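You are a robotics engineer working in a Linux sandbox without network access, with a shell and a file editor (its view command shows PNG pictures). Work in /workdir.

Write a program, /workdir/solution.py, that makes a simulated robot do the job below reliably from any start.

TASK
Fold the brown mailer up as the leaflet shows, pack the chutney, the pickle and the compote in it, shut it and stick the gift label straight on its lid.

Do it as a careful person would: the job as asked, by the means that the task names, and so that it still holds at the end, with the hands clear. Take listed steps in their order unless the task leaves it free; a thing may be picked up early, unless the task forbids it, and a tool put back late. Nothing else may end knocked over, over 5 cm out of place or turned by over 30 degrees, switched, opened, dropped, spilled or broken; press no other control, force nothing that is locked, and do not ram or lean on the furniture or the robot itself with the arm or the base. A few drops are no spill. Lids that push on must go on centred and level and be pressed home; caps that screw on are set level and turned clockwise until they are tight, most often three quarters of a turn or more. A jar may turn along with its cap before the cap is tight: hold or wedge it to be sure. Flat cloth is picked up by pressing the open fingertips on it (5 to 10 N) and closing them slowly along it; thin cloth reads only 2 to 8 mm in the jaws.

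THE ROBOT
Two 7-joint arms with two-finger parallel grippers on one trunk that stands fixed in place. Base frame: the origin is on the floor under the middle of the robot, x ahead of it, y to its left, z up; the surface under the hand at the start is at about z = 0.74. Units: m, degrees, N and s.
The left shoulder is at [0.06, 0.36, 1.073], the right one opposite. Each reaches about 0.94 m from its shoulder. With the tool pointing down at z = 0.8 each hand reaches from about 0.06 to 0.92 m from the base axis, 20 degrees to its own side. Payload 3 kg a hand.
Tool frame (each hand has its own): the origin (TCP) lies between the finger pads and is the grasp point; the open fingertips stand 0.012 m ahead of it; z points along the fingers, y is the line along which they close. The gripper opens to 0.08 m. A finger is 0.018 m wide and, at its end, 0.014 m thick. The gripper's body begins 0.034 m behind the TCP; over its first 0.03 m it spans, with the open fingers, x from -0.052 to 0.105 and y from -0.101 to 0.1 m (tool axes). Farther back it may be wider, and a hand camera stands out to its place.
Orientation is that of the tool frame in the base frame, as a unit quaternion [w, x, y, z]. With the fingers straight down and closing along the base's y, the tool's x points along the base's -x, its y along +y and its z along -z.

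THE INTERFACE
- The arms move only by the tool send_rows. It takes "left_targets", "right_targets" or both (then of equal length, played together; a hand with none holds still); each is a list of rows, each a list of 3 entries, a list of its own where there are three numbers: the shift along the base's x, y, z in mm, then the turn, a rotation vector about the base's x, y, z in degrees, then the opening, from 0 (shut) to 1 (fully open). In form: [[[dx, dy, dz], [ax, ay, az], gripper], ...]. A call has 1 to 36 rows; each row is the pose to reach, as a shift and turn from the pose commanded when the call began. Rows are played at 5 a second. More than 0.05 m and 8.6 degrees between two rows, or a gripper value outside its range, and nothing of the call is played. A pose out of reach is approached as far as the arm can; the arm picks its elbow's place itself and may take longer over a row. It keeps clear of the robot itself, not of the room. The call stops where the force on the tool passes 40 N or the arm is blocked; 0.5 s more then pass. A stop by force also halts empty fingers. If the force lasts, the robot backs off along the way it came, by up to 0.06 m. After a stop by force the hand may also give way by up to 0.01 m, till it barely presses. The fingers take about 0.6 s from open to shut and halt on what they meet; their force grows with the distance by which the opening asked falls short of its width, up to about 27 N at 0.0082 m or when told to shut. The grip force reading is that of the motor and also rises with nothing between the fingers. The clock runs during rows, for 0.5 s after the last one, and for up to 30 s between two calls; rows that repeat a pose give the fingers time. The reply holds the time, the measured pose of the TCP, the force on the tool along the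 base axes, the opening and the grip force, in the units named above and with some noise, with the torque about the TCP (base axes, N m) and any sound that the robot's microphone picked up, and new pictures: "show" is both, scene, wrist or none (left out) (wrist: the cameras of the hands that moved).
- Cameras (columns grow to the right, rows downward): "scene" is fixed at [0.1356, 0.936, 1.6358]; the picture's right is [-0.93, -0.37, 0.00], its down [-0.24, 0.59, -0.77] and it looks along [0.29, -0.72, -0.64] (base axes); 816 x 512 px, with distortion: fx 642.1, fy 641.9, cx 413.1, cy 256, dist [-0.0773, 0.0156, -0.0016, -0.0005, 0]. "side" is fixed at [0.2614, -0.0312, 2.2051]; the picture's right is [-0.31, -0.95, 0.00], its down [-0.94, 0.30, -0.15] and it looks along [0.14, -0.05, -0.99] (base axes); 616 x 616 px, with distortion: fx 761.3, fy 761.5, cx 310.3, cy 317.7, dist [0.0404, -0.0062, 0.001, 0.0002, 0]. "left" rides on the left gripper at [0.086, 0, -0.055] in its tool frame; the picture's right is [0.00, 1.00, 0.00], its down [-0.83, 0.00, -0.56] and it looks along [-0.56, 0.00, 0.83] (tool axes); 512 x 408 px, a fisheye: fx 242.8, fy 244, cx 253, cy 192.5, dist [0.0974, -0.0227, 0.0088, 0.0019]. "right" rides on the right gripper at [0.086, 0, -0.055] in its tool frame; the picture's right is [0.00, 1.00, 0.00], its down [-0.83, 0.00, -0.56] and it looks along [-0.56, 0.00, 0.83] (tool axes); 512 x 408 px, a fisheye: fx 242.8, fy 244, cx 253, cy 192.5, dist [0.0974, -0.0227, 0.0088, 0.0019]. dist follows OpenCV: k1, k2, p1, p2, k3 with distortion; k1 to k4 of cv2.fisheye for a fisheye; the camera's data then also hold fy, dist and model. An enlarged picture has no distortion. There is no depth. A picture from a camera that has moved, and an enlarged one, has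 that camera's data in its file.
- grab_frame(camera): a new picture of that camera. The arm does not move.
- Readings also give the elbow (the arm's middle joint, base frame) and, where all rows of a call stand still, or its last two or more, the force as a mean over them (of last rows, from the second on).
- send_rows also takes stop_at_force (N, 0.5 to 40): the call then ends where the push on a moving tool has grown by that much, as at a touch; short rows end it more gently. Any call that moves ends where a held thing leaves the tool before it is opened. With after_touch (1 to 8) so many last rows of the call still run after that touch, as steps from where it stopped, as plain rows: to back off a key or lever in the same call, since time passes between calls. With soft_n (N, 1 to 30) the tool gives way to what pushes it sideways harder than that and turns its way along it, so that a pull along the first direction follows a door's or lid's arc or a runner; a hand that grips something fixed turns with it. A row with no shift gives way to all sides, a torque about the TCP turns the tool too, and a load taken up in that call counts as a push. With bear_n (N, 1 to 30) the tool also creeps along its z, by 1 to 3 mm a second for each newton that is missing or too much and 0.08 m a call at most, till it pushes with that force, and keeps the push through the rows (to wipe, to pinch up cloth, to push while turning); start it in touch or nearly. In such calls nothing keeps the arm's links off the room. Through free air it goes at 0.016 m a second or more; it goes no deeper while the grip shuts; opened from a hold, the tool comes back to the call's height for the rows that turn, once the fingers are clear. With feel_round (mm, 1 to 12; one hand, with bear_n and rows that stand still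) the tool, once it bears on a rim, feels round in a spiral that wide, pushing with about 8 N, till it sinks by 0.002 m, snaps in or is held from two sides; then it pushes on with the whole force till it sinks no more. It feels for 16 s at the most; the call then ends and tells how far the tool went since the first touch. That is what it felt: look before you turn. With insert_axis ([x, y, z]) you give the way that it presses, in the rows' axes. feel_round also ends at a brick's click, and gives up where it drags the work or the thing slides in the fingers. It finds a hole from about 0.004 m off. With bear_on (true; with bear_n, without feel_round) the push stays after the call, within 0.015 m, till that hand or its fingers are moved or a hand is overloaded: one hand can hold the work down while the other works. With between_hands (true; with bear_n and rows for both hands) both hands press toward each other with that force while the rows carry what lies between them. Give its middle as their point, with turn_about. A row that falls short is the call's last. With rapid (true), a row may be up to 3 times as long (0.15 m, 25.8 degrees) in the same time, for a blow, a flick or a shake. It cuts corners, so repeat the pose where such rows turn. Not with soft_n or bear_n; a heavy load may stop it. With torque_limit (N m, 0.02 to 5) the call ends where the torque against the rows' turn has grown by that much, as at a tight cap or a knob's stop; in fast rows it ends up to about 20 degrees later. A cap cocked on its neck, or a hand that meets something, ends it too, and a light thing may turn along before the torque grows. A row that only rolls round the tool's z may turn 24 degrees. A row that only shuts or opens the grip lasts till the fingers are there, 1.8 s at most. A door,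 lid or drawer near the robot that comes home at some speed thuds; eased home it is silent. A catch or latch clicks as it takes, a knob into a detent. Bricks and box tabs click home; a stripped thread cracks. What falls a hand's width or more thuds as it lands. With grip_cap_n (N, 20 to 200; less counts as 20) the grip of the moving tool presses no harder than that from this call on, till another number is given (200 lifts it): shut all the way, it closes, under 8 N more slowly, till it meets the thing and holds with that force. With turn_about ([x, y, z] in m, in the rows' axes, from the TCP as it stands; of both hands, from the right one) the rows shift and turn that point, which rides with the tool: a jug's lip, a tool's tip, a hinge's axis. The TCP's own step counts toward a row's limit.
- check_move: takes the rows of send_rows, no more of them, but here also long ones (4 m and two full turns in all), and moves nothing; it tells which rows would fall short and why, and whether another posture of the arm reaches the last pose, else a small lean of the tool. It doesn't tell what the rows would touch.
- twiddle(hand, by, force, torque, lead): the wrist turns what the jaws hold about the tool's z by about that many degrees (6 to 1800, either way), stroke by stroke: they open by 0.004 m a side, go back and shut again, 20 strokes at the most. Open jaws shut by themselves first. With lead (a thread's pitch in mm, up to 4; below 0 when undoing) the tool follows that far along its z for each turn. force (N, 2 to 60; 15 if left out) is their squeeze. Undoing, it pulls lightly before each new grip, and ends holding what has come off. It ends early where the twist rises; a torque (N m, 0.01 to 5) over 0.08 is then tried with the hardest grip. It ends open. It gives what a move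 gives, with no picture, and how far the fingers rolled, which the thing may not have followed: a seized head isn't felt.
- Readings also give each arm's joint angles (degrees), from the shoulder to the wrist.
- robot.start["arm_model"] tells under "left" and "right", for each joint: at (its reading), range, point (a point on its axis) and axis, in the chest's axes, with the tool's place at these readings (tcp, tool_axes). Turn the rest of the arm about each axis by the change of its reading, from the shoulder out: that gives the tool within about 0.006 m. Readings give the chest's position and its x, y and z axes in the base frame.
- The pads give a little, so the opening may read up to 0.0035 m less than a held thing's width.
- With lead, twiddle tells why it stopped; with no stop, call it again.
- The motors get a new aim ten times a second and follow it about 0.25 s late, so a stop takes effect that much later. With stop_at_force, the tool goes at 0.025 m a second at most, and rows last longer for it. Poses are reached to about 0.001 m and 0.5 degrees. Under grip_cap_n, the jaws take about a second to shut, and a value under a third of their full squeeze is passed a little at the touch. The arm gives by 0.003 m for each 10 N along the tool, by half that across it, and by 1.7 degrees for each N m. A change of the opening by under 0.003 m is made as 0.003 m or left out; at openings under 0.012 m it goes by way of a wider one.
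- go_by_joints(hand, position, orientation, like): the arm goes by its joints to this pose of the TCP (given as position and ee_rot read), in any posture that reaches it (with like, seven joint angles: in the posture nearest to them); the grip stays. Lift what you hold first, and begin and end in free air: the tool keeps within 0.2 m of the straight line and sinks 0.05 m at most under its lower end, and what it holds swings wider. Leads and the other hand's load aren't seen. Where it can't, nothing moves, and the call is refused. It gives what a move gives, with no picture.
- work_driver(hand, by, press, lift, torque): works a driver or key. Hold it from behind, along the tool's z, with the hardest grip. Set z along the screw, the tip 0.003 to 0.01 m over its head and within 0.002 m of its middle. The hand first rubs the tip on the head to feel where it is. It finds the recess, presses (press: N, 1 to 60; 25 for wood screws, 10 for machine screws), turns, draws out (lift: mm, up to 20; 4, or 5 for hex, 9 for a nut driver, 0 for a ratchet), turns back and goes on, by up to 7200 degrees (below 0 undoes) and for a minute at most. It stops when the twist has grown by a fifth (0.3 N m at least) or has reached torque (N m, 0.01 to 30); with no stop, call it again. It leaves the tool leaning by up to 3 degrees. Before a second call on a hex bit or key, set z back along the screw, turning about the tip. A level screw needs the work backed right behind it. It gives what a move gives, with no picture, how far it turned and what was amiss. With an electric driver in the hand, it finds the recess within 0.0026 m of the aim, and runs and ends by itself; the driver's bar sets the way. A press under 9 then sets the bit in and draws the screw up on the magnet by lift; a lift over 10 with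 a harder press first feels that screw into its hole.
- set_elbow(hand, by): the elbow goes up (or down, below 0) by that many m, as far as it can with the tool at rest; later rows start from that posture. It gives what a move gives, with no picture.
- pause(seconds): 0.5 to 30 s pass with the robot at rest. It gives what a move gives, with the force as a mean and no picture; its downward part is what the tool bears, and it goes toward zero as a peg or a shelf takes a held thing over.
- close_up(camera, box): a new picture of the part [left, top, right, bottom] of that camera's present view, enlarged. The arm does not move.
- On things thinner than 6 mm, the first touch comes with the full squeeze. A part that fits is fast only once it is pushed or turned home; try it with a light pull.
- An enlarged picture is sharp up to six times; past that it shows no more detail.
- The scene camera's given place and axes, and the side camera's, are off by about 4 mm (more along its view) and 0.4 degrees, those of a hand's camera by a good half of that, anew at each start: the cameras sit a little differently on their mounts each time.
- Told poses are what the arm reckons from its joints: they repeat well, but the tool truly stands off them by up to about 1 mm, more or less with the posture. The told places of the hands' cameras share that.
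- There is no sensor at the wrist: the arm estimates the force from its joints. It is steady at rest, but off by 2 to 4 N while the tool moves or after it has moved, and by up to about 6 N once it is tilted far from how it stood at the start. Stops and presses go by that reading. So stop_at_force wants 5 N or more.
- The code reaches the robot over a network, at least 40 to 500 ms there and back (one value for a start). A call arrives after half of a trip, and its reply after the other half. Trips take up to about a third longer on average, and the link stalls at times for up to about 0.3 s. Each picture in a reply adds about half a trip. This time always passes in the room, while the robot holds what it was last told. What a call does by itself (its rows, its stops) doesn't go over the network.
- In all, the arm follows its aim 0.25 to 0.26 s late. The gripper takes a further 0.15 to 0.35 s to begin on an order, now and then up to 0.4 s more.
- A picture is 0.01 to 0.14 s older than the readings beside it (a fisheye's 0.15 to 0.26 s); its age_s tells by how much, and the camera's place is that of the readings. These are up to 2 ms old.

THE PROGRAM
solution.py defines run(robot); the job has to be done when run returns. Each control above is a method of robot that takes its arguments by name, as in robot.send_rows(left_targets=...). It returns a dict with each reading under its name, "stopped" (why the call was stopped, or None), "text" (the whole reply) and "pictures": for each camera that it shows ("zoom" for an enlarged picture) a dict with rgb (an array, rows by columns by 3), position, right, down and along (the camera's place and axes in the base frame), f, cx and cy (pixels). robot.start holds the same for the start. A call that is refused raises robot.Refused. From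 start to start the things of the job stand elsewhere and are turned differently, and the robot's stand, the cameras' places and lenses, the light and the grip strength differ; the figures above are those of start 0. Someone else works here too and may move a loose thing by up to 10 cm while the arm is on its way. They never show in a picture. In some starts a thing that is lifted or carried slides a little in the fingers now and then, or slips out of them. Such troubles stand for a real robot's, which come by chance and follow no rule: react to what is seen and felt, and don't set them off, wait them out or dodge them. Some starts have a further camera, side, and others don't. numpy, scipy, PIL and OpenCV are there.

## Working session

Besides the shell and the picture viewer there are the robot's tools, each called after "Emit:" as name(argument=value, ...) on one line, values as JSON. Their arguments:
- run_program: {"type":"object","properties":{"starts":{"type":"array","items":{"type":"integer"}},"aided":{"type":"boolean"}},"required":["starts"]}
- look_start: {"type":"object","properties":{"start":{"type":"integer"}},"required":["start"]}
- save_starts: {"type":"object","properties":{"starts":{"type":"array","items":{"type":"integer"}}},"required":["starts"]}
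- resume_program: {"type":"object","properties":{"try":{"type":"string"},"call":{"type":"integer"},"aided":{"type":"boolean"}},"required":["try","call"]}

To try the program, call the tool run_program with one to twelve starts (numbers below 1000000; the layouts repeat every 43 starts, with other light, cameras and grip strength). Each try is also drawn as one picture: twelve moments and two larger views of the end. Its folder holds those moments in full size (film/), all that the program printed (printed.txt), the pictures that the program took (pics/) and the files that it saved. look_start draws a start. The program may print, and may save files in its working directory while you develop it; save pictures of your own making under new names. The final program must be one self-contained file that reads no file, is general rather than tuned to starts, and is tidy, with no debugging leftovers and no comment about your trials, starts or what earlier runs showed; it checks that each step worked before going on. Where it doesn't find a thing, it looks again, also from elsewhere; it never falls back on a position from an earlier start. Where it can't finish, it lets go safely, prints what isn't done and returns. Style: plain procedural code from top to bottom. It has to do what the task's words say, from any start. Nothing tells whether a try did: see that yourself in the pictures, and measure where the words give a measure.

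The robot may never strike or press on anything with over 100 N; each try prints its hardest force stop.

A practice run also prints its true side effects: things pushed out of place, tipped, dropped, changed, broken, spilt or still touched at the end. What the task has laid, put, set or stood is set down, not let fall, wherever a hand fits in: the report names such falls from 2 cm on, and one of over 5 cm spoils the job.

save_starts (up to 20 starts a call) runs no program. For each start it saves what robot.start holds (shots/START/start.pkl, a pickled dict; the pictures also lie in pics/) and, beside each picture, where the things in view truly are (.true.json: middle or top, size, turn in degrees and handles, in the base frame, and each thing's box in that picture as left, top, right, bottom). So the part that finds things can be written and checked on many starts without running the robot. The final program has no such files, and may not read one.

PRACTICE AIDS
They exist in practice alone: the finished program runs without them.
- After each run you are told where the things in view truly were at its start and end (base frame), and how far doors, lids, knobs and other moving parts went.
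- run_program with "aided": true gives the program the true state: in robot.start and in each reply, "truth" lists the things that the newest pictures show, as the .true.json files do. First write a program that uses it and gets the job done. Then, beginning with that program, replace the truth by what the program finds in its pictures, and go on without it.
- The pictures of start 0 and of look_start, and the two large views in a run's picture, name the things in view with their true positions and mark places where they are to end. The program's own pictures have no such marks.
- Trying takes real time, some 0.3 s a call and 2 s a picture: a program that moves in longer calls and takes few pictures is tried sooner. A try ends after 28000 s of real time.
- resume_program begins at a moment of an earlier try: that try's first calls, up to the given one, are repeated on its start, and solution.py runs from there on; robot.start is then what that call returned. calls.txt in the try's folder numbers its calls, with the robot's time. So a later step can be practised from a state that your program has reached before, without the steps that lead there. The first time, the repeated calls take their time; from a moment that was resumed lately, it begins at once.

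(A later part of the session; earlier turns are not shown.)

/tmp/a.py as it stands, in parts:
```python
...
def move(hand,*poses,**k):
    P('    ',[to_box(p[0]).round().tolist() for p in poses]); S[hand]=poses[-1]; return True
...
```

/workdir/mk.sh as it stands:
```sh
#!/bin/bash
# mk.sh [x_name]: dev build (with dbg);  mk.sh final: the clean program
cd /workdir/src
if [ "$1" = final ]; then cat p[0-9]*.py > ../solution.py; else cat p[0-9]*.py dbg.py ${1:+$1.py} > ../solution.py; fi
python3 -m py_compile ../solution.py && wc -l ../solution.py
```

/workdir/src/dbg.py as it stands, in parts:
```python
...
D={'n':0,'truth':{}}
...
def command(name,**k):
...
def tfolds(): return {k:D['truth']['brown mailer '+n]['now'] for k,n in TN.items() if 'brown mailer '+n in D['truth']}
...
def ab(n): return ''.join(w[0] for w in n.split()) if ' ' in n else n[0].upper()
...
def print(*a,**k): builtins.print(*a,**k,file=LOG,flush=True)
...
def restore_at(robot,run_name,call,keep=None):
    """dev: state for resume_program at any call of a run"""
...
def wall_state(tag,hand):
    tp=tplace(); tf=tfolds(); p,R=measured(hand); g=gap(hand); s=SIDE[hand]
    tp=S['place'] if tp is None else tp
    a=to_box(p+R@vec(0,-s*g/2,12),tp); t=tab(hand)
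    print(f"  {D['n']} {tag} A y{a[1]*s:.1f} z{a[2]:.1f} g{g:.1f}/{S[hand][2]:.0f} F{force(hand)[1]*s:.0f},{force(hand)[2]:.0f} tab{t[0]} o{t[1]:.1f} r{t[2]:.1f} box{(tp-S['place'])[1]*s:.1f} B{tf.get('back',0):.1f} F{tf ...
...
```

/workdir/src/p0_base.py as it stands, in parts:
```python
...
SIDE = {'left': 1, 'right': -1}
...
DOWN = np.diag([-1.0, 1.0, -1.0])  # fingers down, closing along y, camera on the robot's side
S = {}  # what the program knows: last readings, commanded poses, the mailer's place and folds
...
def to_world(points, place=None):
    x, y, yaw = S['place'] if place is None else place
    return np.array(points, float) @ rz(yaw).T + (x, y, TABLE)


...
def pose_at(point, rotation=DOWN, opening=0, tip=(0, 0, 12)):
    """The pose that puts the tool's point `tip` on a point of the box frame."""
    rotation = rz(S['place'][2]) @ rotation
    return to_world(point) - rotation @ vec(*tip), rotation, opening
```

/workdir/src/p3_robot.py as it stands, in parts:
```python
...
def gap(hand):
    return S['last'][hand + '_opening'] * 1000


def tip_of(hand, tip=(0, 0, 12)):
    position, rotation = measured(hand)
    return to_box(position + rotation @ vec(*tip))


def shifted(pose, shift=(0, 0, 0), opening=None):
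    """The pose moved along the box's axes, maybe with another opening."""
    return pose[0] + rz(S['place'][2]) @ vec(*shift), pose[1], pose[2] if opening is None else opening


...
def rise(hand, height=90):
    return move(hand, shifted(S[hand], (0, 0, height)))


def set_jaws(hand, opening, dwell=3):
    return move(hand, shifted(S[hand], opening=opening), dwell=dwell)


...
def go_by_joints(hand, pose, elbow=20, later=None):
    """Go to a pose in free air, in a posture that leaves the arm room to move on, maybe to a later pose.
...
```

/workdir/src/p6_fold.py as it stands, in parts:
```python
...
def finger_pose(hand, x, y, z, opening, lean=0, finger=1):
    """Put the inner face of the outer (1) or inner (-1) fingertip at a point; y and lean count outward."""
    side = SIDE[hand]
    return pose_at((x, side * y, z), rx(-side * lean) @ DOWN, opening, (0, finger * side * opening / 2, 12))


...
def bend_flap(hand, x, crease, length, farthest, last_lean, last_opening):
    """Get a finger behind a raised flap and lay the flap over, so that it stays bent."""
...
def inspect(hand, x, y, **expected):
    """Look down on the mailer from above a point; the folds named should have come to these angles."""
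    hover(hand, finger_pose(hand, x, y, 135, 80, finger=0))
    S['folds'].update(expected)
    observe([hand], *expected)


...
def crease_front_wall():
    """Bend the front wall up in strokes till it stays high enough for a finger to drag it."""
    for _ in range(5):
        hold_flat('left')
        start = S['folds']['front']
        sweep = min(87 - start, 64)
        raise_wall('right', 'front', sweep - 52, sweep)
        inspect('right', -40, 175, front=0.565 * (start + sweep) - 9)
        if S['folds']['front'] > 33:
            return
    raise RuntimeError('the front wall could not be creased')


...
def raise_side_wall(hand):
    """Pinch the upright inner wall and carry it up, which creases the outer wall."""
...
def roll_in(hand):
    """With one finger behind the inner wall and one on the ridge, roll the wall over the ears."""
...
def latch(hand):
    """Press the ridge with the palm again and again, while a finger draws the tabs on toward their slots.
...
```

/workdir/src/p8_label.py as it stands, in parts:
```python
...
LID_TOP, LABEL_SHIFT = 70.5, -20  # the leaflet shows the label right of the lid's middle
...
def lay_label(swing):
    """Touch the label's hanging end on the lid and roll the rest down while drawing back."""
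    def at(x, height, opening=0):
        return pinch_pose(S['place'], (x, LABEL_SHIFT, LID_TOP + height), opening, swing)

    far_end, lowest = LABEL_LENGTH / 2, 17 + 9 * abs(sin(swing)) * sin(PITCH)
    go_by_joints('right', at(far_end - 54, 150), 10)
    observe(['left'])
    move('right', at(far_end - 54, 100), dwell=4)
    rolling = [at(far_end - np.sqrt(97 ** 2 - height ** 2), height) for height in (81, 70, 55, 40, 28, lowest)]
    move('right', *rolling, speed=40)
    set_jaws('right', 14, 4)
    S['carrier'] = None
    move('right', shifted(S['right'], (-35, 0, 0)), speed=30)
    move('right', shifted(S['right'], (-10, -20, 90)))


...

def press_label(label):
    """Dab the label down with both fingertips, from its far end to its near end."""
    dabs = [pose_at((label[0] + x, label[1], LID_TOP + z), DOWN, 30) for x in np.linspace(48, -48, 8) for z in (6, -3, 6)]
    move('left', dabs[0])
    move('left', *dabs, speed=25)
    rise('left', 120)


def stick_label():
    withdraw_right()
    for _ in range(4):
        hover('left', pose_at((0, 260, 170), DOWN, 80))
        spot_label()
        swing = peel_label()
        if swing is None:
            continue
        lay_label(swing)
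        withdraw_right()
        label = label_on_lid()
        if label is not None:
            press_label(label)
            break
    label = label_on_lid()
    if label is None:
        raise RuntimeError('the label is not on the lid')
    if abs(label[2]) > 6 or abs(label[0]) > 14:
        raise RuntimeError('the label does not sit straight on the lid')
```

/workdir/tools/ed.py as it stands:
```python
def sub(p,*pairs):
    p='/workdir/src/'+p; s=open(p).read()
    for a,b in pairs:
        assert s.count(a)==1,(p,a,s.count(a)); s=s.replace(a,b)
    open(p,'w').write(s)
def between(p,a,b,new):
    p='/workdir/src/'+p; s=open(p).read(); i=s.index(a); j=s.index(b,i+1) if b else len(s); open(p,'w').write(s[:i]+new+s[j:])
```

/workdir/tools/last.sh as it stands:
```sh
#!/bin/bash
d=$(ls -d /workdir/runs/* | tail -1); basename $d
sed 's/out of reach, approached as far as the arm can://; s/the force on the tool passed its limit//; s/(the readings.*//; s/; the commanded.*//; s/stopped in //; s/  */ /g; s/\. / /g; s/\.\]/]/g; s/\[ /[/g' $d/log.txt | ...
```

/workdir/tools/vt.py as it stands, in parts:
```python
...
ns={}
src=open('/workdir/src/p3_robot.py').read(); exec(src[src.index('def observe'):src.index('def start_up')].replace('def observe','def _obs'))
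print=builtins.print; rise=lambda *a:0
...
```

```bash
cd /workdir; for s in 41 35 16 38; do echo "== $s"; sed -n '/STAGE 4/,/STAGE 6/p' runs/095_start$s/log.txt | grep "latch\|SOUND\|STOP\|roll_in" | sed 's/the force on the tool passed its limit//; s/(the readings.*//; s/; the commanded.*//; s/stopped in //; s/lbe=93.9. //; s/rbe=[^ ]* //; s/rw=[^ ]* //; s/lw=[^ ]* //; s/ri=2[^ ]* //; s/  */ /g; s/ sw .*//' | cut -c1-150; done
```

```text
== 41
[284 468s] roll_in left True | [-1.9 -0.3 -1.5] lo=37/90 lr=0/13 li=55/140 | F [-0. 0. 6.] [-2. 5. 24.]
 SOUND 294 heard: click, click
[296 494s] latch left True | [-2.3 -7.6 -1.3] lo=37/90 lr=0/81 li=55/99 rfe=91/80 | F [-1. 0. -2.] [2. 5. 8.]
[333 561s] roll_in right True | [ 0.3 -2.4 0.1] lr=90/81 li=90/99 ro=37/90 rr=0/11 ri=55/140 | F [-1. 1. 11.] [1. 1. 5.]
 SOUND 342 heard: click, click
[344 586s] latch right True | [-0.1 5.3 -0.2] lr=90/81 li=90/100 ro=37/90 rr=0/80 ri=55/99 | F [-3. -0. 9.] [0. 1. 1.]
== 35
[266 469s] roll_in left True | [-1.8 0.2 -0.5] lo=37/90 lr=0/9 li=55/141 | F [0. 1. 6.] [ 0. -2. 19.]
 STOP 299 row 4 (left hand): the held thing left the tool
[306 559s] latch left False | [ -4.3 -15.8 0.1] lbe=93/86 lfe=92/89 lo=37/52 lr=0/40 li=55/70 rfe=92/80 | F [ 0. 1. -0.] [ 0. -4. 24.]
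 STOP 315 row 6 (left hand): the held thing left the tool
[317 577s] roll_in left True | [-1.9 1. -1.1] lo=51/90 lr=20/53 li=74/104 rfe=92/81 | F [3. 2. 1.] [ 2. -6. 29.]
 SOUND 325 heard: click, click
[327 599s] latch left True | [-1.2 -2.5 -1.3] lo=51/90 lr=20/79 li=74/100 rfe=92/74 | F [ 1. -0. 0.] [ 2. -5. 12.]
[365 678s] roll_in right True | [ 0.2 -1.2 0.3] lr=90/79 li=90/100 ro=36/90 rr=0/13 ri=55/140 | F [ 0. 0. 15.] [-1. -1. 6.]
 SOUND 371 heard: click, click
[373 695s] latch right True | [-0.2 0.8 0.1] lr=90/79 li=90/101 ro=36/90 rr=0/80 ri=55/99 | F [ 1. -2. 14.] [ 0. -0. -1.]
== 16
[312 435s] roll_in left True | [ 0.3 0.8 -0.4] lo=37/90 lr=0/12 li=54/140 | F [ 1. -2. 4.] [-5. -0. 24.]
 SOUND 321 heard: click, click
[323 459s] latch left True | [ 1.3 -6.6 1.7] lo=37/90 lr=0/79 li=54/100 | F [-1. 1. -2.] [-1. 0. 6.]
[358 517s] roll_in right True | [ 0.5 -1.1 0.2] lr=90/79 li=90/100 ro=37/90 rr=0/13 ri=55/140 | F [-4. 1. 18.] [1. 4. 7.]
 SOUND 363 heard: click, click
[365 531s] latch right True | [-0.1 -0.1 0.2] lr=90/79 li=90/100 ro=37/90 rr=0/86 ri=55/93 | F [-2. -1. 16.] [-2. -1. 2.]
== 38
 STOP 273 row 6 (left hand): the held thing left the tool
[275 434s] roll_in left True | [ 1.6 0.5 -0.1] lo=37/90 lr=0/25 li=54/126 | F [-0. -3. 3.] [ 3. -4. 22.]
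 STOP 308 row 4 (left hand): the held thing left the tool
 STOP 310 row 3 (left hand): at 40 N 
[315 521s] latch left False | [ 2.8 -13.4 -0.9] lbe=92/86 lfe=92/89 lo=37/52 lr=0/43 li=54/69 rfe=91/88 | F [0. 1. 0.] [ 2. -1. 26.]
 STOP 322 row 5 (left hand): at 56 N 
[323 535s] roll_in left False | [ 0. -0.3 -0.7] lo=42/89 lr=19/40 li=74/67 rfe=91/107 | F [0. 0. 0.] [-1. -1. 27.]
[330 548s] roll_in left True | [1.4 1. 0.2] lfe=92/89 lo=53/89 lr=20/59 li=74/98 rfe=91/109 | F [-0. 0. -1.] [ 0. 1. 26.]
 STOP 335 row 2 (left hand): at 40 N 
 SOUND 340 heard: click, click
[342 572s] latch left True | [ 4.9 -1.7 -0.5] lo=53/90 lr=20/85 li=74/94 rfe=91/100 | F [ 0. 0. -1.] [-0. 1. 7.]
[379 637s] roll_in right True | [ 1. -2.7 0.6] lr=90/85 li=90/94 ro=37/90 rr=0/13 ri=55/139 | F [ 0. 0. 12.] [0. 4. 2.]
 SOUND 387 heard: click, click
[389 660s] latch right True | [2.3 2.3 0.4] lr=90/85 li=90/95 ro=37/90 rr=0/80 ri=55/100 | F [-2. -2. 13.] [ 0. 3. -0.]
```

```bash
cd /workdir; cat > src/x_latch.py <<'E'
def focus(hand):
    c=command('grab_frame',camera='scene')['pictures']['scene']
    d=to_world((0,SIDE[hand]*90,50))/1000-c['position']; u=c['cx']+c['f']*(d@c['right'])/(d@c['along']); v=c['cy']+c['f']*(d@c['down'])/(d@c['along'])
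    for w in (60,45,80):
        command('close_up',camera='scene',box=[int(u-w),int(v-w*.7),int(u+w),int(v+w*.7)])
        tf=tfolds(); print(w,len(D['truth']),[ab(k) for k in tf])
        if all(k in tf for k in ('front','back',hand+' outer',hand+' ridge',hand+' inner')): return
def run(robot):
    restore_at(robot,'090_start5',251,'right'); S['folds'].update({'left outer':37,'left inner':55})
    roll_in('left'); focus('left'); D['wall']='left'; wall_state('','left')
    hand='left'
    def astride(y, z, opening):
        return finger_pose(hand, 0, y, z, opening, finger=0)
    S['clicks'] = 0
    move(hand, astride(99, 34, 22), astride(100, 34, 18), astride(101, 34, 14), speed=15, dwell=3)
    y=116
    set_jaws(hand, 60, 2)
    move(hand, astride(y + 8, 33, 60), astride(y + 8, 28, 60), astride(y + 4, 24, 54), astride(y, 21, 46), speed=25)
    for opening in (36, 32):
        move(hand, astride(y, 24, S[hand][2]), *[astride(y, 24, opening)] * 3, astride(y, 18, opening), speed=15, dwell=1)
    for k in range(5):
        if S['clicks'] > 1: return
        command('pause',seconds=5); wall_state('wait',hand)
    for k in range(1,9):
        if S['clicks'] > 1: return
        move(hand,astride(y-k*.7,18,32),speed=5,dwell=2)
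E
./mk.sh x_latch
```

```text
1697 ../solution.py
```

Emit:
resume_program(try="090_start5", call=251, aided=true)

```text
start 5: the program ran to its end; ended at 522 s after 15 calls; force stops 0; side effects: jam box right front ear is still touched; jam box right back ear is still touched; jam box right dust is still touched; jam box left roll is still touched; picture: runs/096_start5/film.png
truly, at the start (base frame, m): brown mailer middle [0.416, -0.031, 0.741], turned -98.0 degrees; chutney middle [0.6, 0.178, 0.762], turned -58.0 degrees; brown mailer inside top [0.419, -0.032, 0.743], turned -98.0 degrees; pickle middle [0.714, 0.156, 0.762], turned 87.0 degrees; compote middle [0.379, 0.396, 0.762], turned -85.0 degrees; gift label middle [0.602, -0.409, 0.815], turned -122.0 degrees; brown mailer left inner wall middle [0.444, 0.185, 0.741], turned to 0.0 degrees (shut 90.0, open 0.0); brown mailer right back ear middle [0.497, -0.178, 0.741], turned to 0.0 degrees (shut 90.0, open 0.0); brown mailer left wall top middle [0.439, 0.148, 0.741], turned to 0.0 degrees (shut 90.0, open 0.0); brown mailer right outer wall middle [0.397, -0.173, 0.741], turned to 0.0 degrees (shut 90.0, open 0.0); brown mailer back wall middle [0.516, -0.044, 0.741], turned to -0.0 degrees (shut 90.0, open 0.0); brown mailer right lid wing middle [0.599, -0.179, 0.741], turned to 0.0 degrees (shut 90.0, open 0.0); brown mailer right wall top middle [0.392, -0.21, 0.741], turned to 0.0 degrees (shut 90.0, open 0.0); brown mailer left outer wall middle [0.434, 0.111, 0.741], turned to 0.0 degrees (shut 90.0, open 0.0); brown mailer lid middle [0.614, -0.057, 0.741], turned to -0.0 degrees (shut 90.0, open 0.0); brown mailer right inner wall middle [0.387, -0.247,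 0.741], turned to 0.0 degrees (shut 90.0, open 0.0)
truly, at the end (base frame, m): brown mailer middle [0.455, 0.066, 0.741], turned -87.0 degrees; chutney middle [0.535, 0.46, 0.762], turned -58.0 degrees; brown mailer inside top [0.459, 0.067, 0.743], turned -87.0 degrees; pickle middle [0.624, 0.491, 0.762], turned 103.0 degrees; compote middle [0.608, 0.401, 0.762], turned -84.0 degrees; gift label middle [0.602, -0.409, 0.815], turned -122.0 degrees; brown mailer left outer wall middle [0.45, 0.174, 0.776], turned to 90.4 degrees (shut 90.0, open 0.0); brown mailer left inner wall middle [0.45, 0.168, 0.777], turned to 91.9 degrees (shut 90.0, open 0.0); brown mailer left wall top middle [0.45, 0.171, 0.811], turned to 88.4 degrees (shut 90.0, open 0.0); brown mailer left back ear middle [0.486, 0.173, 0.774], turned to 90.0 degrees (shut 90.0, open 0.0); brown mailer left front ear middle [0.413, 0.17, 0.775], turned to 90.0 degrees (shut 90.0, open 0.0); brown mailer right back ear middle [0.496, -0.034, 0.774], turned to 95.5 degrees (shut 90.0, open 0.0); brown mailer right front ear middle [0.423, -0.039, 0.775], turned to 91.7 degrees (shut 90.0, open 0.0); brown mailer right outer wall middle [0.462, -0.076, 0.742], turned to 0.4 degrees (shut 90.0, open 0.0); brown mailer right lid wing middle [0.527, -0.053, 0.877], turned to -2.9 degrees (shut 90.0, open 0.0); brown mailer right wall top middle [0.463, -0.114, 0.742], turned to 0.5 degrees (shut 90.0, open 0.0)
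truly, parts that move: brown mailer left inner wall turns from 90 (shut) to 0 (open) degrees: 0 at the start, 0 to 140.2 on the way, 91.9 at the end; brown mailer right back ear turns from 90 (shut) to 0 (open) degrees: 0 at the start, 0 to 95.8 on the way, 95.5 at the end; brown mailer left wall top turns from 90 (shut) to 0 (open) degrees: 0 at the start, -0.3 to 88.4 on the way, 88.4 at the end; brown mailer right outer wall turns from 90 (shut) to 0 (open) degrees: 0 at the start, 0 to 0.4 on the way, 0.4 at the end; brown mailer back wall turns from 90 (shut) to 0 (open) degrees: -0 at the start, -0 to 91.3 on the way, 91.3 at the end; brown mailer right lid wing turns from 90 (shut) to 0 (open) degrees: 0 at the start, -3.4 to 0 on the way, -2.9 at the end; brown mailer right wall top turns from 90 (shut) to 0 (open) degrees: 0 at the start, 0 to 0.5 on the way, 0.5 at the end; brown mailer left outer wall turns from 90 (shut) to 0 (open) degrees: 0 at the start, 0 to 90.4 on the way, 90.4 at the end
```

```bash
cd /workdir; tools/last.sh 150
```

```text
096_start5
[256 499s] roll_in left True | [0 0.5 -0.1] lbe=93/90 lo=37/90 lr=0/13 li=55/140 rbe=93/96 ri=24 rw=0/-3 | F [1 2 7] [-1 1 20] sw [16, 42]
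60 16 ['lbe', 'lfe', 'lo', 'lr', 'li', 'rbe', 'rfe', 'ro', 'rr', 'rw']
45 16 ['lbe', 'lfe', 'lo', 'lr', 'li', 'rbe', 'rfe', 'ro', 'rr', 'rw']
80 16 ['lbe', 'lfe', 'lo', 'lr', 'li', 'rbe', 'rfe', 'ro', 'rr', 'rw']
 260 A y83.2 z35.0 g26.4/28 F2,7 tab[73.9 16.1] o90.4 r11.2 box-0.5 B0.0 F0.0 H20
 261 A y92.3 z33.4 g17.0/14 F-1,1 tab[87.7 8.7] o90.4 r35.1 box-0.2 B0.0 F0.0 H20
 262 A y70.4 z34.3 g60.4/60 F0,3 tab[64.2 23.9] o87.7 r22.7 box-0.2 B0.0 F0.0 H20
 263 A y94.9 z28.5 g46.2/46 F12,24 tab[94.2 4.3] o90.4 r66.0 box0.0 B0.0 F0.0 H20
 264 A y99.0 z28.1 g36.6/36 F9,30 tab[100.3 3.8] o90.2 r67.9 box-0.2 B0.0 F0.0 H20
 265 A y99.9 z28.0 g32.0/32 F6,30 tab[102 3.6] o90.0 r69.7 box-0.2 B0.0 F0.0 H20
 SOUND 266 heard: click, click
 266 wait A y99.2 z25.8 g31.6/32 F1,24 tab[102.1 1.3] o90.4 r88.4 box-0.2 B0.0 F0.0 H20
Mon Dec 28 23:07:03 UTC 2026
```

```bash
cd /workdir; cat > /tmp/e.py <<'E'
exec(open('/workdir/tools/ed.py').read())
between('p6_fold.py','def latch(hand)','def hold_left_ridge','''def latch(hand):
    """Draw the tabs toward their slots step by step with a finger; after each step the palm bears on the ridge.

    Too hard a pull jams the wall against the ears, so the finger eases off again in the end.
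    """
    def astride(y, z, opening):
        return finger_pose(hand, 0, y, z, opening, finger=0)

    def clicks_home(opening):
        move(hand, astride(116, 22, S[hand][2]), *[astride(116, 22, opening)] * 4, astride(116, 18, opening), speed=12)
        command('pause', seconds=6)
        return S['clicks'] > 1

    S['clicks'] = 0
    for _ in range(3):
        move(hand, astride(99, 34, 22), astride(100, 34, 18), astride(101, 34, 14), speed=15, dwell=3)
        outer_face = SIDE[hand] * tip_of(hand)[1] + gap(hand) / 2
        S['place'][1] += SIDE[hand] * (outer_face - 109.2)
        set_jaws(hand, 60, 2)
        move(hand, astride(124, 33, 60), astride(124, 28, 60), astride(120, 24, 54), astride(116, 22, 46),
             astride(116, 22, 40), astride(116, 22, 36), speed=25, dwell=2)
        latched = any(map(clicks_home, (31, 27, 23, 19, 15, 23, 28)))
        if latched:
            move(hand, astride(116, 18, gap(hand) + 3), astride(116, 16, gap(hand) + 3), speed=8)
            command('pause', seconds=4)
        move(hand, astride(SIDE[hand] * tip_of(hand)[1], 34, 44), dwell=2)
        if latched:
            rise(hand, 80)
            return
    raise RuntimeError(f'the {hand} wall does not latch')


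def fold_side(hand):
    """Crease the side's inner and outer wall, roll them over the ears and latch them."""
    outer, ridge, inner = (hand + ' ' + name for name in ('outer', 'ridge', 'inner'))
    for _ in range(7):
        if S['folds'][outer] <= 30 and S['folds'][inner] <= 50:
            bend_flap(hand, 0, 184.5, 66, 150, 25, 80)
            inspect(hand, -20, 270, **{inner: 72})
        elif S['folds'][outer] <= 30:
            raise_side_wall(hand)
            S['folds'][inner] = 55
            inspect(hand, -20, 270, **{outer: 37})
        elif roll_in(hand):
            latch(hand)
            S['locked'] += [outer, ridge, inner, hand + ' front ear', hand + ' back ear', 'front', 'back']
            S['folds'].update(dict.fromkeys(S['locked'], 90))
            inspect(hand, -20, 270)
            return
        else:
            S['folds'].update({ridge: 6, inner: 72})
            inspect(hand, -20, 270, **{outer: 50})
    raise RuntimeError(f'the {hand} wall could not be rolled in')


''')
E
python3 /tmp/e.py; sed -i 's/outer_face = SIDE/felt = SIDE/; s/(outer_face - 109.2)/(felt - 109.2)  # the outer finger lies on the outer wall/' src/p6_fold.py; cat > src/x_latch.py <<'E'
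_c2=command
def command(name,**k):
    r=_c2(name,**k)
    if name=='pause' and D.get('wall'): wall_state('wait',D['wall'])
    return r
def run(robot):
    restore_at(robot,'090_start5',251,'right'); S['folds'].update({'left outer':37,'left inner':55})
    k=int(open('/workdir/counter.txt').read()); open('/workdir/counter.txt','w').write(str(k+1))
    S['place'][1]+=(-2.5,2.5,0)[k%3]
    move('right',shifted(S['right'],(0,0,(3,0,-2)[k%3])),speed=10)
    roll_in('left'); D['wall']='left'; wall_state('','left')
    latch('left')
E
echo 0 > counter.txt; sed -i 's/ B{tf.get(.back.,0):.1f} F{tf.get(.front.,0):.1f}//' src/dbg.py; ./mk.sh x_latch
```

```text
1687 ../solution.py
```

Emit:
resume_program(try="090_start5", call=251, aided=true)

```text
start 5: the program ran to its end; ended at 560 s after 21 calls; force stops 0; side effects: jam box right front ear is still touched; jam box right back ear is still touched; picture: runs/097_start5/film.png
truly, at the start (base frame, m): brown mailer middle [0.416, -0.031, 0.741], turned -98.0 degrees; chutney middle [0.6, 0.178, 0.762], turned -58.0 degrees; brown mailer inside top [0.419, -0.032, 0.743], turned -98.0 degrees; pickle middle [0.714, 0.156, 0.762], turned 87.0 degrees; compote middle [0.379, 0.396, 0.762], turned -85.0 degrees; gift label middle [0.602, -0.409, 0.815], turned -122.0 degrees; brown mailer left inner wall middle [0.444, 0.185, 0.741], turned to 0.0 degrees (shut 90.0, open 0.0); brown mailer right back ear middle [0.497, -0.178, 0.741], turned to 0.0 degrees (shut 90.0, open 0.0); brown mailer left wall top middle [0.439, 0.148, 0.741], turned to 0.0 degrees (shut 90.0, open 0.0); brown mailer right outer wall middle [0.397, -0.173, 0.741], turned to 0.0 degrees (shut 90.0, open 0.0);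 brown mailer back wall middle [0.516, -0.044, 0.741], turned to -0.0 degrees (shut 90.0, open 0.0); brown mailer right lid wing middle [0.599, -0.179, 0.741], turned to 0.0 degrees (shut 90.0, open 0.0); brown mailer right wall top middle [0.392, -0.21, 0.741], turned to 0.0 degrees (shut 90.0, open 0.0); brown mailer left outer wall middle [0.434, 0.111, 0.741], turned to 0.0 degrees (shut 90.0, open 0.0); brown mailer lid middle [0.614, -0.057, 0.741], turned to -0.0 degrees (shut 90.0, open 0.0); brown mailer right inner wall middle [0.387, -0.247, 0.741], turned to 0.0 degrees (shut 90.0, open 0.0)
truly, at the end (base frame, m): brown mailer middle [0.455, 0.067, 0.741], turned -87.0 degrees; chutney middle [0.535, 0.46, 0.762], turned -58.0 degrees; brown mailer inside top [0.459, 0.067, 0.743], turned -87.0 degrees; pickle middle [0.624, 0.491, 0.762], turned 103.0 degrees; compote middle [0.608, 0.401, 0.762], turned -84.0 degrees; gift label middle [0.602, -0.409, 0.815], turned -122.0 degrees; brown mailer right back ear middle [0.496, -0.035, 0.774], turned to 91.3 degrees (shut 90.0, open 0.0); brown mailer left wall top middle [0.45, 0.172, 0.811], turned to 88.8 degrees (shut 90.0, open 0.0); brown mailer right front ear middle [0.424, -0.04, 0.775], turned to 89.7 degrees (shut 90.0, open 0.0); brown mailer left lid wing middle [0.513, 0.193, 0.877], turned to -0.2 degrees (shut 90.0, open 0.0); brown mailer right outer wall middle [0.463, -0.076, 0.742], turned to 0.3 degrees (shut 90.0, open 0.0); brown mailer right lid wing middle [0.528, -0.052, 0.877], turned to -3.0 degrees (shut 90.0, open 0.0); brown mailer left inner wall middle [0.45, 0.168, 0.777], turned to 90.6 degrees (shut 90.0, open 0.0); brown mailer left outer wall middle [0.449, 0.176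, 0.776], turned to 89.6 degrees (shut 90.0, open 0.0); brown mailer left back ear middle [0.485, 0.174, 0.774], turned to 89.6 degrees (shut 90.0, open 0.0); brown mailer left front ear middle [0.413, 0.17, 0.775], turned to 89.6 degrees (shut 90.0, open 0.0)
truly, parts that move: brown mailer left inner wall turns from 90 (shut) to 0 (open) degrees: 0 at the start, 0 to 140.6 on the way, 90.6 at the end; brown mailer right back ear turns from 90 (shut) to 0 (open) degrees: 0 at the start, 0 to 95.7 on the way, 91.3 at the end; brown mailer left wall top turns from 90 (shut) to 0 (open) degrees: 0 at the start, -0.3 to 89.9 on the way, 88.8 at the end; brown mailer right outer wall turns from 90 (shut) to 0 (open) degrees: 0 at the start, 0 to 0.7 on the way, 0.3 at the end; brown mailer back wall turns from 90 (shut) to 0 (open) degrees: -0 at the start, -0 to 91.2 on the way, 90.6 at the end; brown mailer right lid wing turns from 90 (shut) to 0 (open) degrees: 0 at the start, -3.4 to 0 on the way, -3 at the end; brown mailer right wall top turns from 90 (shut) to 0 (open) degrees: 0 at the start, 0 to 0.5 on the way, 0.5 at the end; brown mailer left outer wall turns from 90 (shut) to 0 (open) degrees: 0 at the start, 0 to 90.4 on the way, 89.6 at the end
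```

```bash
cd /workdir; tools/last.sh 130
```

```text
097_start5
[257 501s] roll_in left True | [-0.7 -0 -0.5] lbe=93/90 lo=37/90 lr=0/10 li=55/141 rbe=93/95 ri=24 rw=0/-3 | F [1 0 3] [1 -2 14] s
 257 A y80.4 z34.3 g28.6/28 F0,3 tab[73.3 16.5] o90.4 r10.1 box0.0 H14
 258 A y92.3 z33.9 g17.3/14 F1,0 tab[87 8.9] o90.4 r34.3 box0.0 H13
 259 A y70.8 z33.6 g60.0/60 F-1,0 tab[64.5 23.5] o87.8 r22.5 box-0.4 H13
 260 A y97.0 z28.1 g36.0/36 F6,19 tab[96.7 3.8] o90.4 r69.1 box1.6 H12
 261 A y97.3 z28.0 g32.3/31 F3,30 tab[97.3 3.7] o90.4 r69.0 box1.6 H12
 262 wait A y97.5 z27.9 g32.0/31 F4,30 tab[97.5 3.7] o90.4 r68.9 box1.6 H12
 263 A y98.1 z28.0 g28.7/27 F1,29 tab[98.3 3.7] o90.4 r68.8 box1.7 H12
 264 wait A y98.2 z28.1 g28.6/27 F1,29 tab[98.6 3.7] o90.4 r68.9 box1.7 H12
 265 A y99.3 z28.1 g24.7/23 F-1,29 tab[100.8 3.6] o90.4 r68.7 box1.7 H12
 266 wait A y99.4 z28.1 g24.5/23 F-1,29 tab[100.9 3.6] o90.4 r68.7 box1.7 H12
 SOUND 267 heard: click, click
 267 A y99.9 z26.4 g21.8/19 F-4,23 tab[102.2 1.8] o90.0 r84.8 box1.7 H12
 268 wait A y100.2 z26.0 g21.6/19 F-3,23 tab[102.2 1.3] o89.8 r89.0 box1.7 H12
 269 A y98.1 z25.9 g24.5/25 F-2,28 tab[102.2 1.3] o89.6 r89.9 box2.6 H11
 270 wait A y98.1 z25.9 g24.5/25 F-2,29 tab[102.2 1.3] o89.6 r89.9 box2.6 H11
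 271 A y89.1 z33.2 g43.5/44 F1,0 tab[101 1.4] o89.6 r88.8 box2.6 H12
 272 A y88.8 z113.0 g43.5/44 F0,-1 tab[101 1.4] o89.6 r88.8 box2.6 H12
[272 560s] latch left | [-0 -2.6 -0.6] lbe=93/90 lo=37/90 lr=0/89 li=55/91 rbe=93/91 ri=24 rw=0/-3 | F [-0 0 -1] [3 2 12] sw [26, 
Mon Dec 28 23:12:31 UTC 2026
```

```bash
cd /workdir; for s in 41 35 16 38; do echo "== $s"; sed -n '/STAGE 6/,$p' runs/095_start$s/log.txt | grep -v "observe\|STAGE\|carry_jar\|pick_jar\|set_jar\|jars_in\|push_jar\|release_w\|hold_tuck\|^    mv" | sed 's/the force on the tool passed its limit//; s/(the readings.*//; s/; the commanded.*//; s/stopped in //; s/ [lr][ri]=90.[0-9]*//g; s/ | F .* sw [^]]*]//; s/  */ /g' | grep -v "clamp_wing\|shift_tray\|spot_label\|press_label\|\] end" | cut -c1-130; done; for s in 0 5 25 9 23 39 20 17 41 35 16 38; do sed -n '1,/STAGE 4/p' runs/095_start$s/log.txt | grep "STOP\|SHORT\|REFUSED\|False" | grep -v raise_wall | sed "s/^/$s:/; s/out of reach, approached as far as the arm can://; s/the force on the tool passed its limit//; s/(the readings.*//; s/; the commanded.*//" | cut -c1-140; done
```

```text
== 41
[486 825s] bend_tuck_flap True | [-3.2 -4.2 -0.7] T=0/116 lw=0/94 rw=0/172
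[492 838s] straighten_wing | [-3.2 -1.9 -2.3] T=0/115 lw=0/94 rw=0/96
 STOP 494 row 2 (left hand): the held thing left the tool
 STOP 495 row 2 (left hand): the held thing left the tool
 STOP 496 row 1 (left hand): the held thing left the tool
[498 848s] lower_lid | [-0.2 -1.7 -0. ] L=0/91 T=0/89 lw=0/94 rw=0/96
[515 877s] label_drift 2.4538422515179317 | [-0.9 -0.4 -0.6] lw=90/94 gift[ 338. -509. 75.] yaw-35 z[74. 76.]
[523 889s] label_drift nan | [-0.9 -0.4 -0.6] lw=90/94 gift[ 359. -524. 173.]t66 yaw-35 z[122. 224.]
[523 889s] peel_label 0 | [-0.9 -0.4 -0.6] lw=90/94 gift[ 359. -524. 173.]t66 yaw-35 z[122. 224.]
[531 906s] lay_label | [9.3 1.3 2. ] rw=90/96 gift[ 1. -20. 70.]t2 yaw-1 z[68. 72.]
[538 919s] label_on_lid [ 1.2 -20.2 -1. ] | [ 1.8 -0.9 -0.2] lw=90/94 rw=90/96 gift[ 1. -20. 70.]t2 yaw-1 z[68. 72.]
[547 940s] label_on_lid [ 1.6 -20.1 -1.2] | [ 1.9 -0.9 -0.2] lw=90/94 rw=90/96 gift[ 1. -19. 70.]t2 yaw-1 z[68. 72.]
== 35
[489 899s] bend_tuck_flap True | [-2.5 -3. -0.1] T=0/114 lw=0/94 rw=0/172
[495 912s] straighten_wing | [-2.9 -2.7 -0.4] T=0/116 lw=0/94 rw=0/84
[499 920s] lower_lid | [15.2 -0.6 -0.8] L=0/91 T=0/89 lw=0/94 rw=0/89
[517 951s] label_drift 4.009556226615249 | [-1.1 0. -0.1] lw=90/94 gift[ 182. -504. 75.] yaw-31 z[74. 76.]
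 STOP 519 row 3 (right hand): at 40 N 
[525 963s] label_drift nan | [-1.1 0. -0.1] lw=90/94 gift[ 204. -517. 174.]t66 yaw-31 z[123. 225.]
[525 963s] peel_label 0 | [-1.1 0. -0.1] lw=90/94 gift[ 204. -517. 174.]t66 yaw-31 z[123. 225.]
[533 980s] lay_label | [0.8 0.4 0. ] gift[ -1. -22. 70.]t2 yaw0 z[68. 72.]
[540 993s] label_on_lid [ 0.7 -22. -0.9] | [-0.5 0.1 -0.1] lw=90/94 gift[ -1. -22. 70.]t2 yaw0 z[68. 72.]
 STOP 542 row 32 (left hand): at 40 N 
[548 1009s] label_on_lid [ 0.7 -22.2 -0.4] | [-0.2 0.1 -0.1] lw=90/94 gift[ -0. -22. 70.]t2 yaw0 z[68. 72.]
== 16
[484 709s] bend_tuck_flap True | [-2.3 -3.1 0.8] T=0/115 lw=0/95 rw=0/172
[490 720s] straighten_wing | [-3.3 -1.1 -1.6] T=0/116 lw=0/95 rw=0/94
 STOP 491 row 4 (left hand): the held thing left the tool
[495 729s] lower_lid | [12.8 0.7 -1.5] L=0/91 T=0/89 lw=0/95 rw=0/94
[511 752s] label_drift 2.102722699685506 | [-0.2 0.7 -0. ] lw=90/95 gift[ 189. -450. 75.] yaw13 z[74. 76.]
[519 763s] label_drift nan | [-0.2 0.7 -0. ] lw=90/95 gift[ 218. -442. 169.]t66 yaw13 z[117. 221.]
[519 763s] peel_label 0 | [-0.2 0.7 -0. ] lw=90/95 gift[ 218. -442. 169.]t66 yaw13 z[117. 221.]
[527 783s] lay_label | [ 3.5 1. -0.2] rw=90/94 gift[ 6. -17. 70.]t2 yaw-0 z[68. 72.]
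 SHORT 528 right hand out of reach, approached as far as the arm can: row 2 (row 2: joint 1 at its end (1 is at the shoulder); sho
 SHORT 529 right hand out of reach, approached as far as the arm can: row 1 (row 1: joint 1, 7 at its end (1 is at the shoulder); 
[536 799s] label_on_lid [ 7.9 -16. -0.6] | [-0.5 -0.8 0.1] lw=90/95 rw=90/94 gift[ 6. -17. 70.]t2 yaw-0 z[68. 72.]
 STOP 538 row 32 (left hand): at 40 N 
[544 812s] label_on_lid [ 8.2 -16.1 -0.5] | [-0.3 -0.4 0.1] lw=90/95 rw=90/94 gift[ 7. -17. 70.]t2 yaw-0 z[68. 72.]
== 38
 fit 0 0.0 [465. 32.7 0. ]
[523 884s] bend_tuck_flap True | [-2.3 -3.4 0.2] T=0/115 lw=0/94 rw=0/172
[529 896s] straighten_wing | [-2.7 -2.6 -0.5] T=0/116 lw=0/94 rw=0/84
[533 904s] lower_lid | [11.3 -1.7 0.5] L=0/91 T=0/89 lw=0/94 rw=0/89
[549 928s] label_drift 3.2301196213602794 | [-0.2 1.3 -0.1] lw=90/94 gift[ 135. -390. 75.] yaw7 z[74. 76.]
[557 940s] label_drift nan | [-0.2 1.3 -0.1] lw=90/94 gift[ 162. -386. 175.]t65 yaw7 z[123. 226.]
[557 940s] peel_label 20 | [-0.2 1.3 -0.1] lw=90/94 gift[ 162. -386. 175.]t65 yaw7 z[123. 226.]
[565 960s] lay_label | [ 3.1 -0. -0.1] gift[ 1. -18. 70.]t3 yaw-1 z[68. 73.]
[574 977s] label_on_lid [ 1.5 -18.5 -0. ] | [0.9 0.3 0. ] lw=90/94 gift[ 1. -18. 70.]t3 yaw-1 z[68. 73.]
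[583 997s] label_on_lid [ 2.5 -18.5 0. ] | [1. 0.8 0.3] lw=90/94 gift[ 1. -19. 70.]t2 yaw-1 z[68. 72.]
0:  STOP 69 stopped in row 13 (right hand):  at 40 N 
0:  STOP 86 stopped in row 3 (right hand):  at 40 N 
0:  STOP 104 stopped in row 7 (right hand):  at 40 N 
20:  STOP 69 stopped in row 16 (right hand):  at 40 N 
16:  STOP 68 stopped in row 2 (right hand):  at 40 N 
16:  STOP 84 stopped in row 2 (right hand):  at 40 N 
16:  STOP 101 stopped in row 8 (right hand):  at 40 N 
16:  SHORT 157 left hand  row 5 (row 5: joint 6 at its end (1 is at the shoulder); short by 0.019 m and 5.0 degrees)
16:  SHORT 164 left hand  row 4 (row 4: joint 5, 6 at its end (1 is at the shoulder); short by 0.003 m and 6.0 degrees)
16:  STOP 190 stopped in row 4 (right hand):  at 40 N 
16:  SHORT 237 left hand  row 15 (row 15: joint 5, 6 at its end (1 is at the shoulder); short by 0.003 m and 8.0 degrees)
16:  STOP 240 stopped in row 5 (right hand):  at 41 N 
16:  SHORT 244 left hand  row 2 (row 2: joint 5, 6 at its end (1 is at the shoulder); short by 0.023 m and 8.0 degrees)
16:  SHORT 245 left hand  row 1 (row 1: joint 5, 6 at its end (1 is at the shoulder); short by 0.023 m and 8.0 degrees)
38:  STOP 246 stopped in row 5 (left hand):  at 40 N 
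```

```bash
cd /workdir; cat > /tmp/e.py <<'E'
exec(open('/workdir/tools/ed.py').read())
between('p8_label.py','def press_label','def stick_label','''def press_label(label):
    """Dab the label down with both fingertips, from its far end to its near end."""
    for x in np.linspace(48, -48, 8):
        above = pose_at((label[0] + x, label[1], LID_TOP + 6), DOWN, 30)
        move('left', shifted(S['left'], (0, 0, 9)), above)
        move('left', shifted(above, (0, 0, -9)), speed=15)
    rise('left', 120)


''')
sub('p8_label.py',("go_by_joints('right', at(far_end - 54, 150), 10)","go_by_joints('right', at(far_end - 54, 150), 10, at(far_end - 140, 60))"))
sub('p3_robot.py',("""    for _ in range(3):
        at_fault, paths""","""    for _ in range(5):
        at_fault, paths"""))
E
python3 /tmp/e.py; ./mk.sh
```

```text
1676 ../solution.py
```

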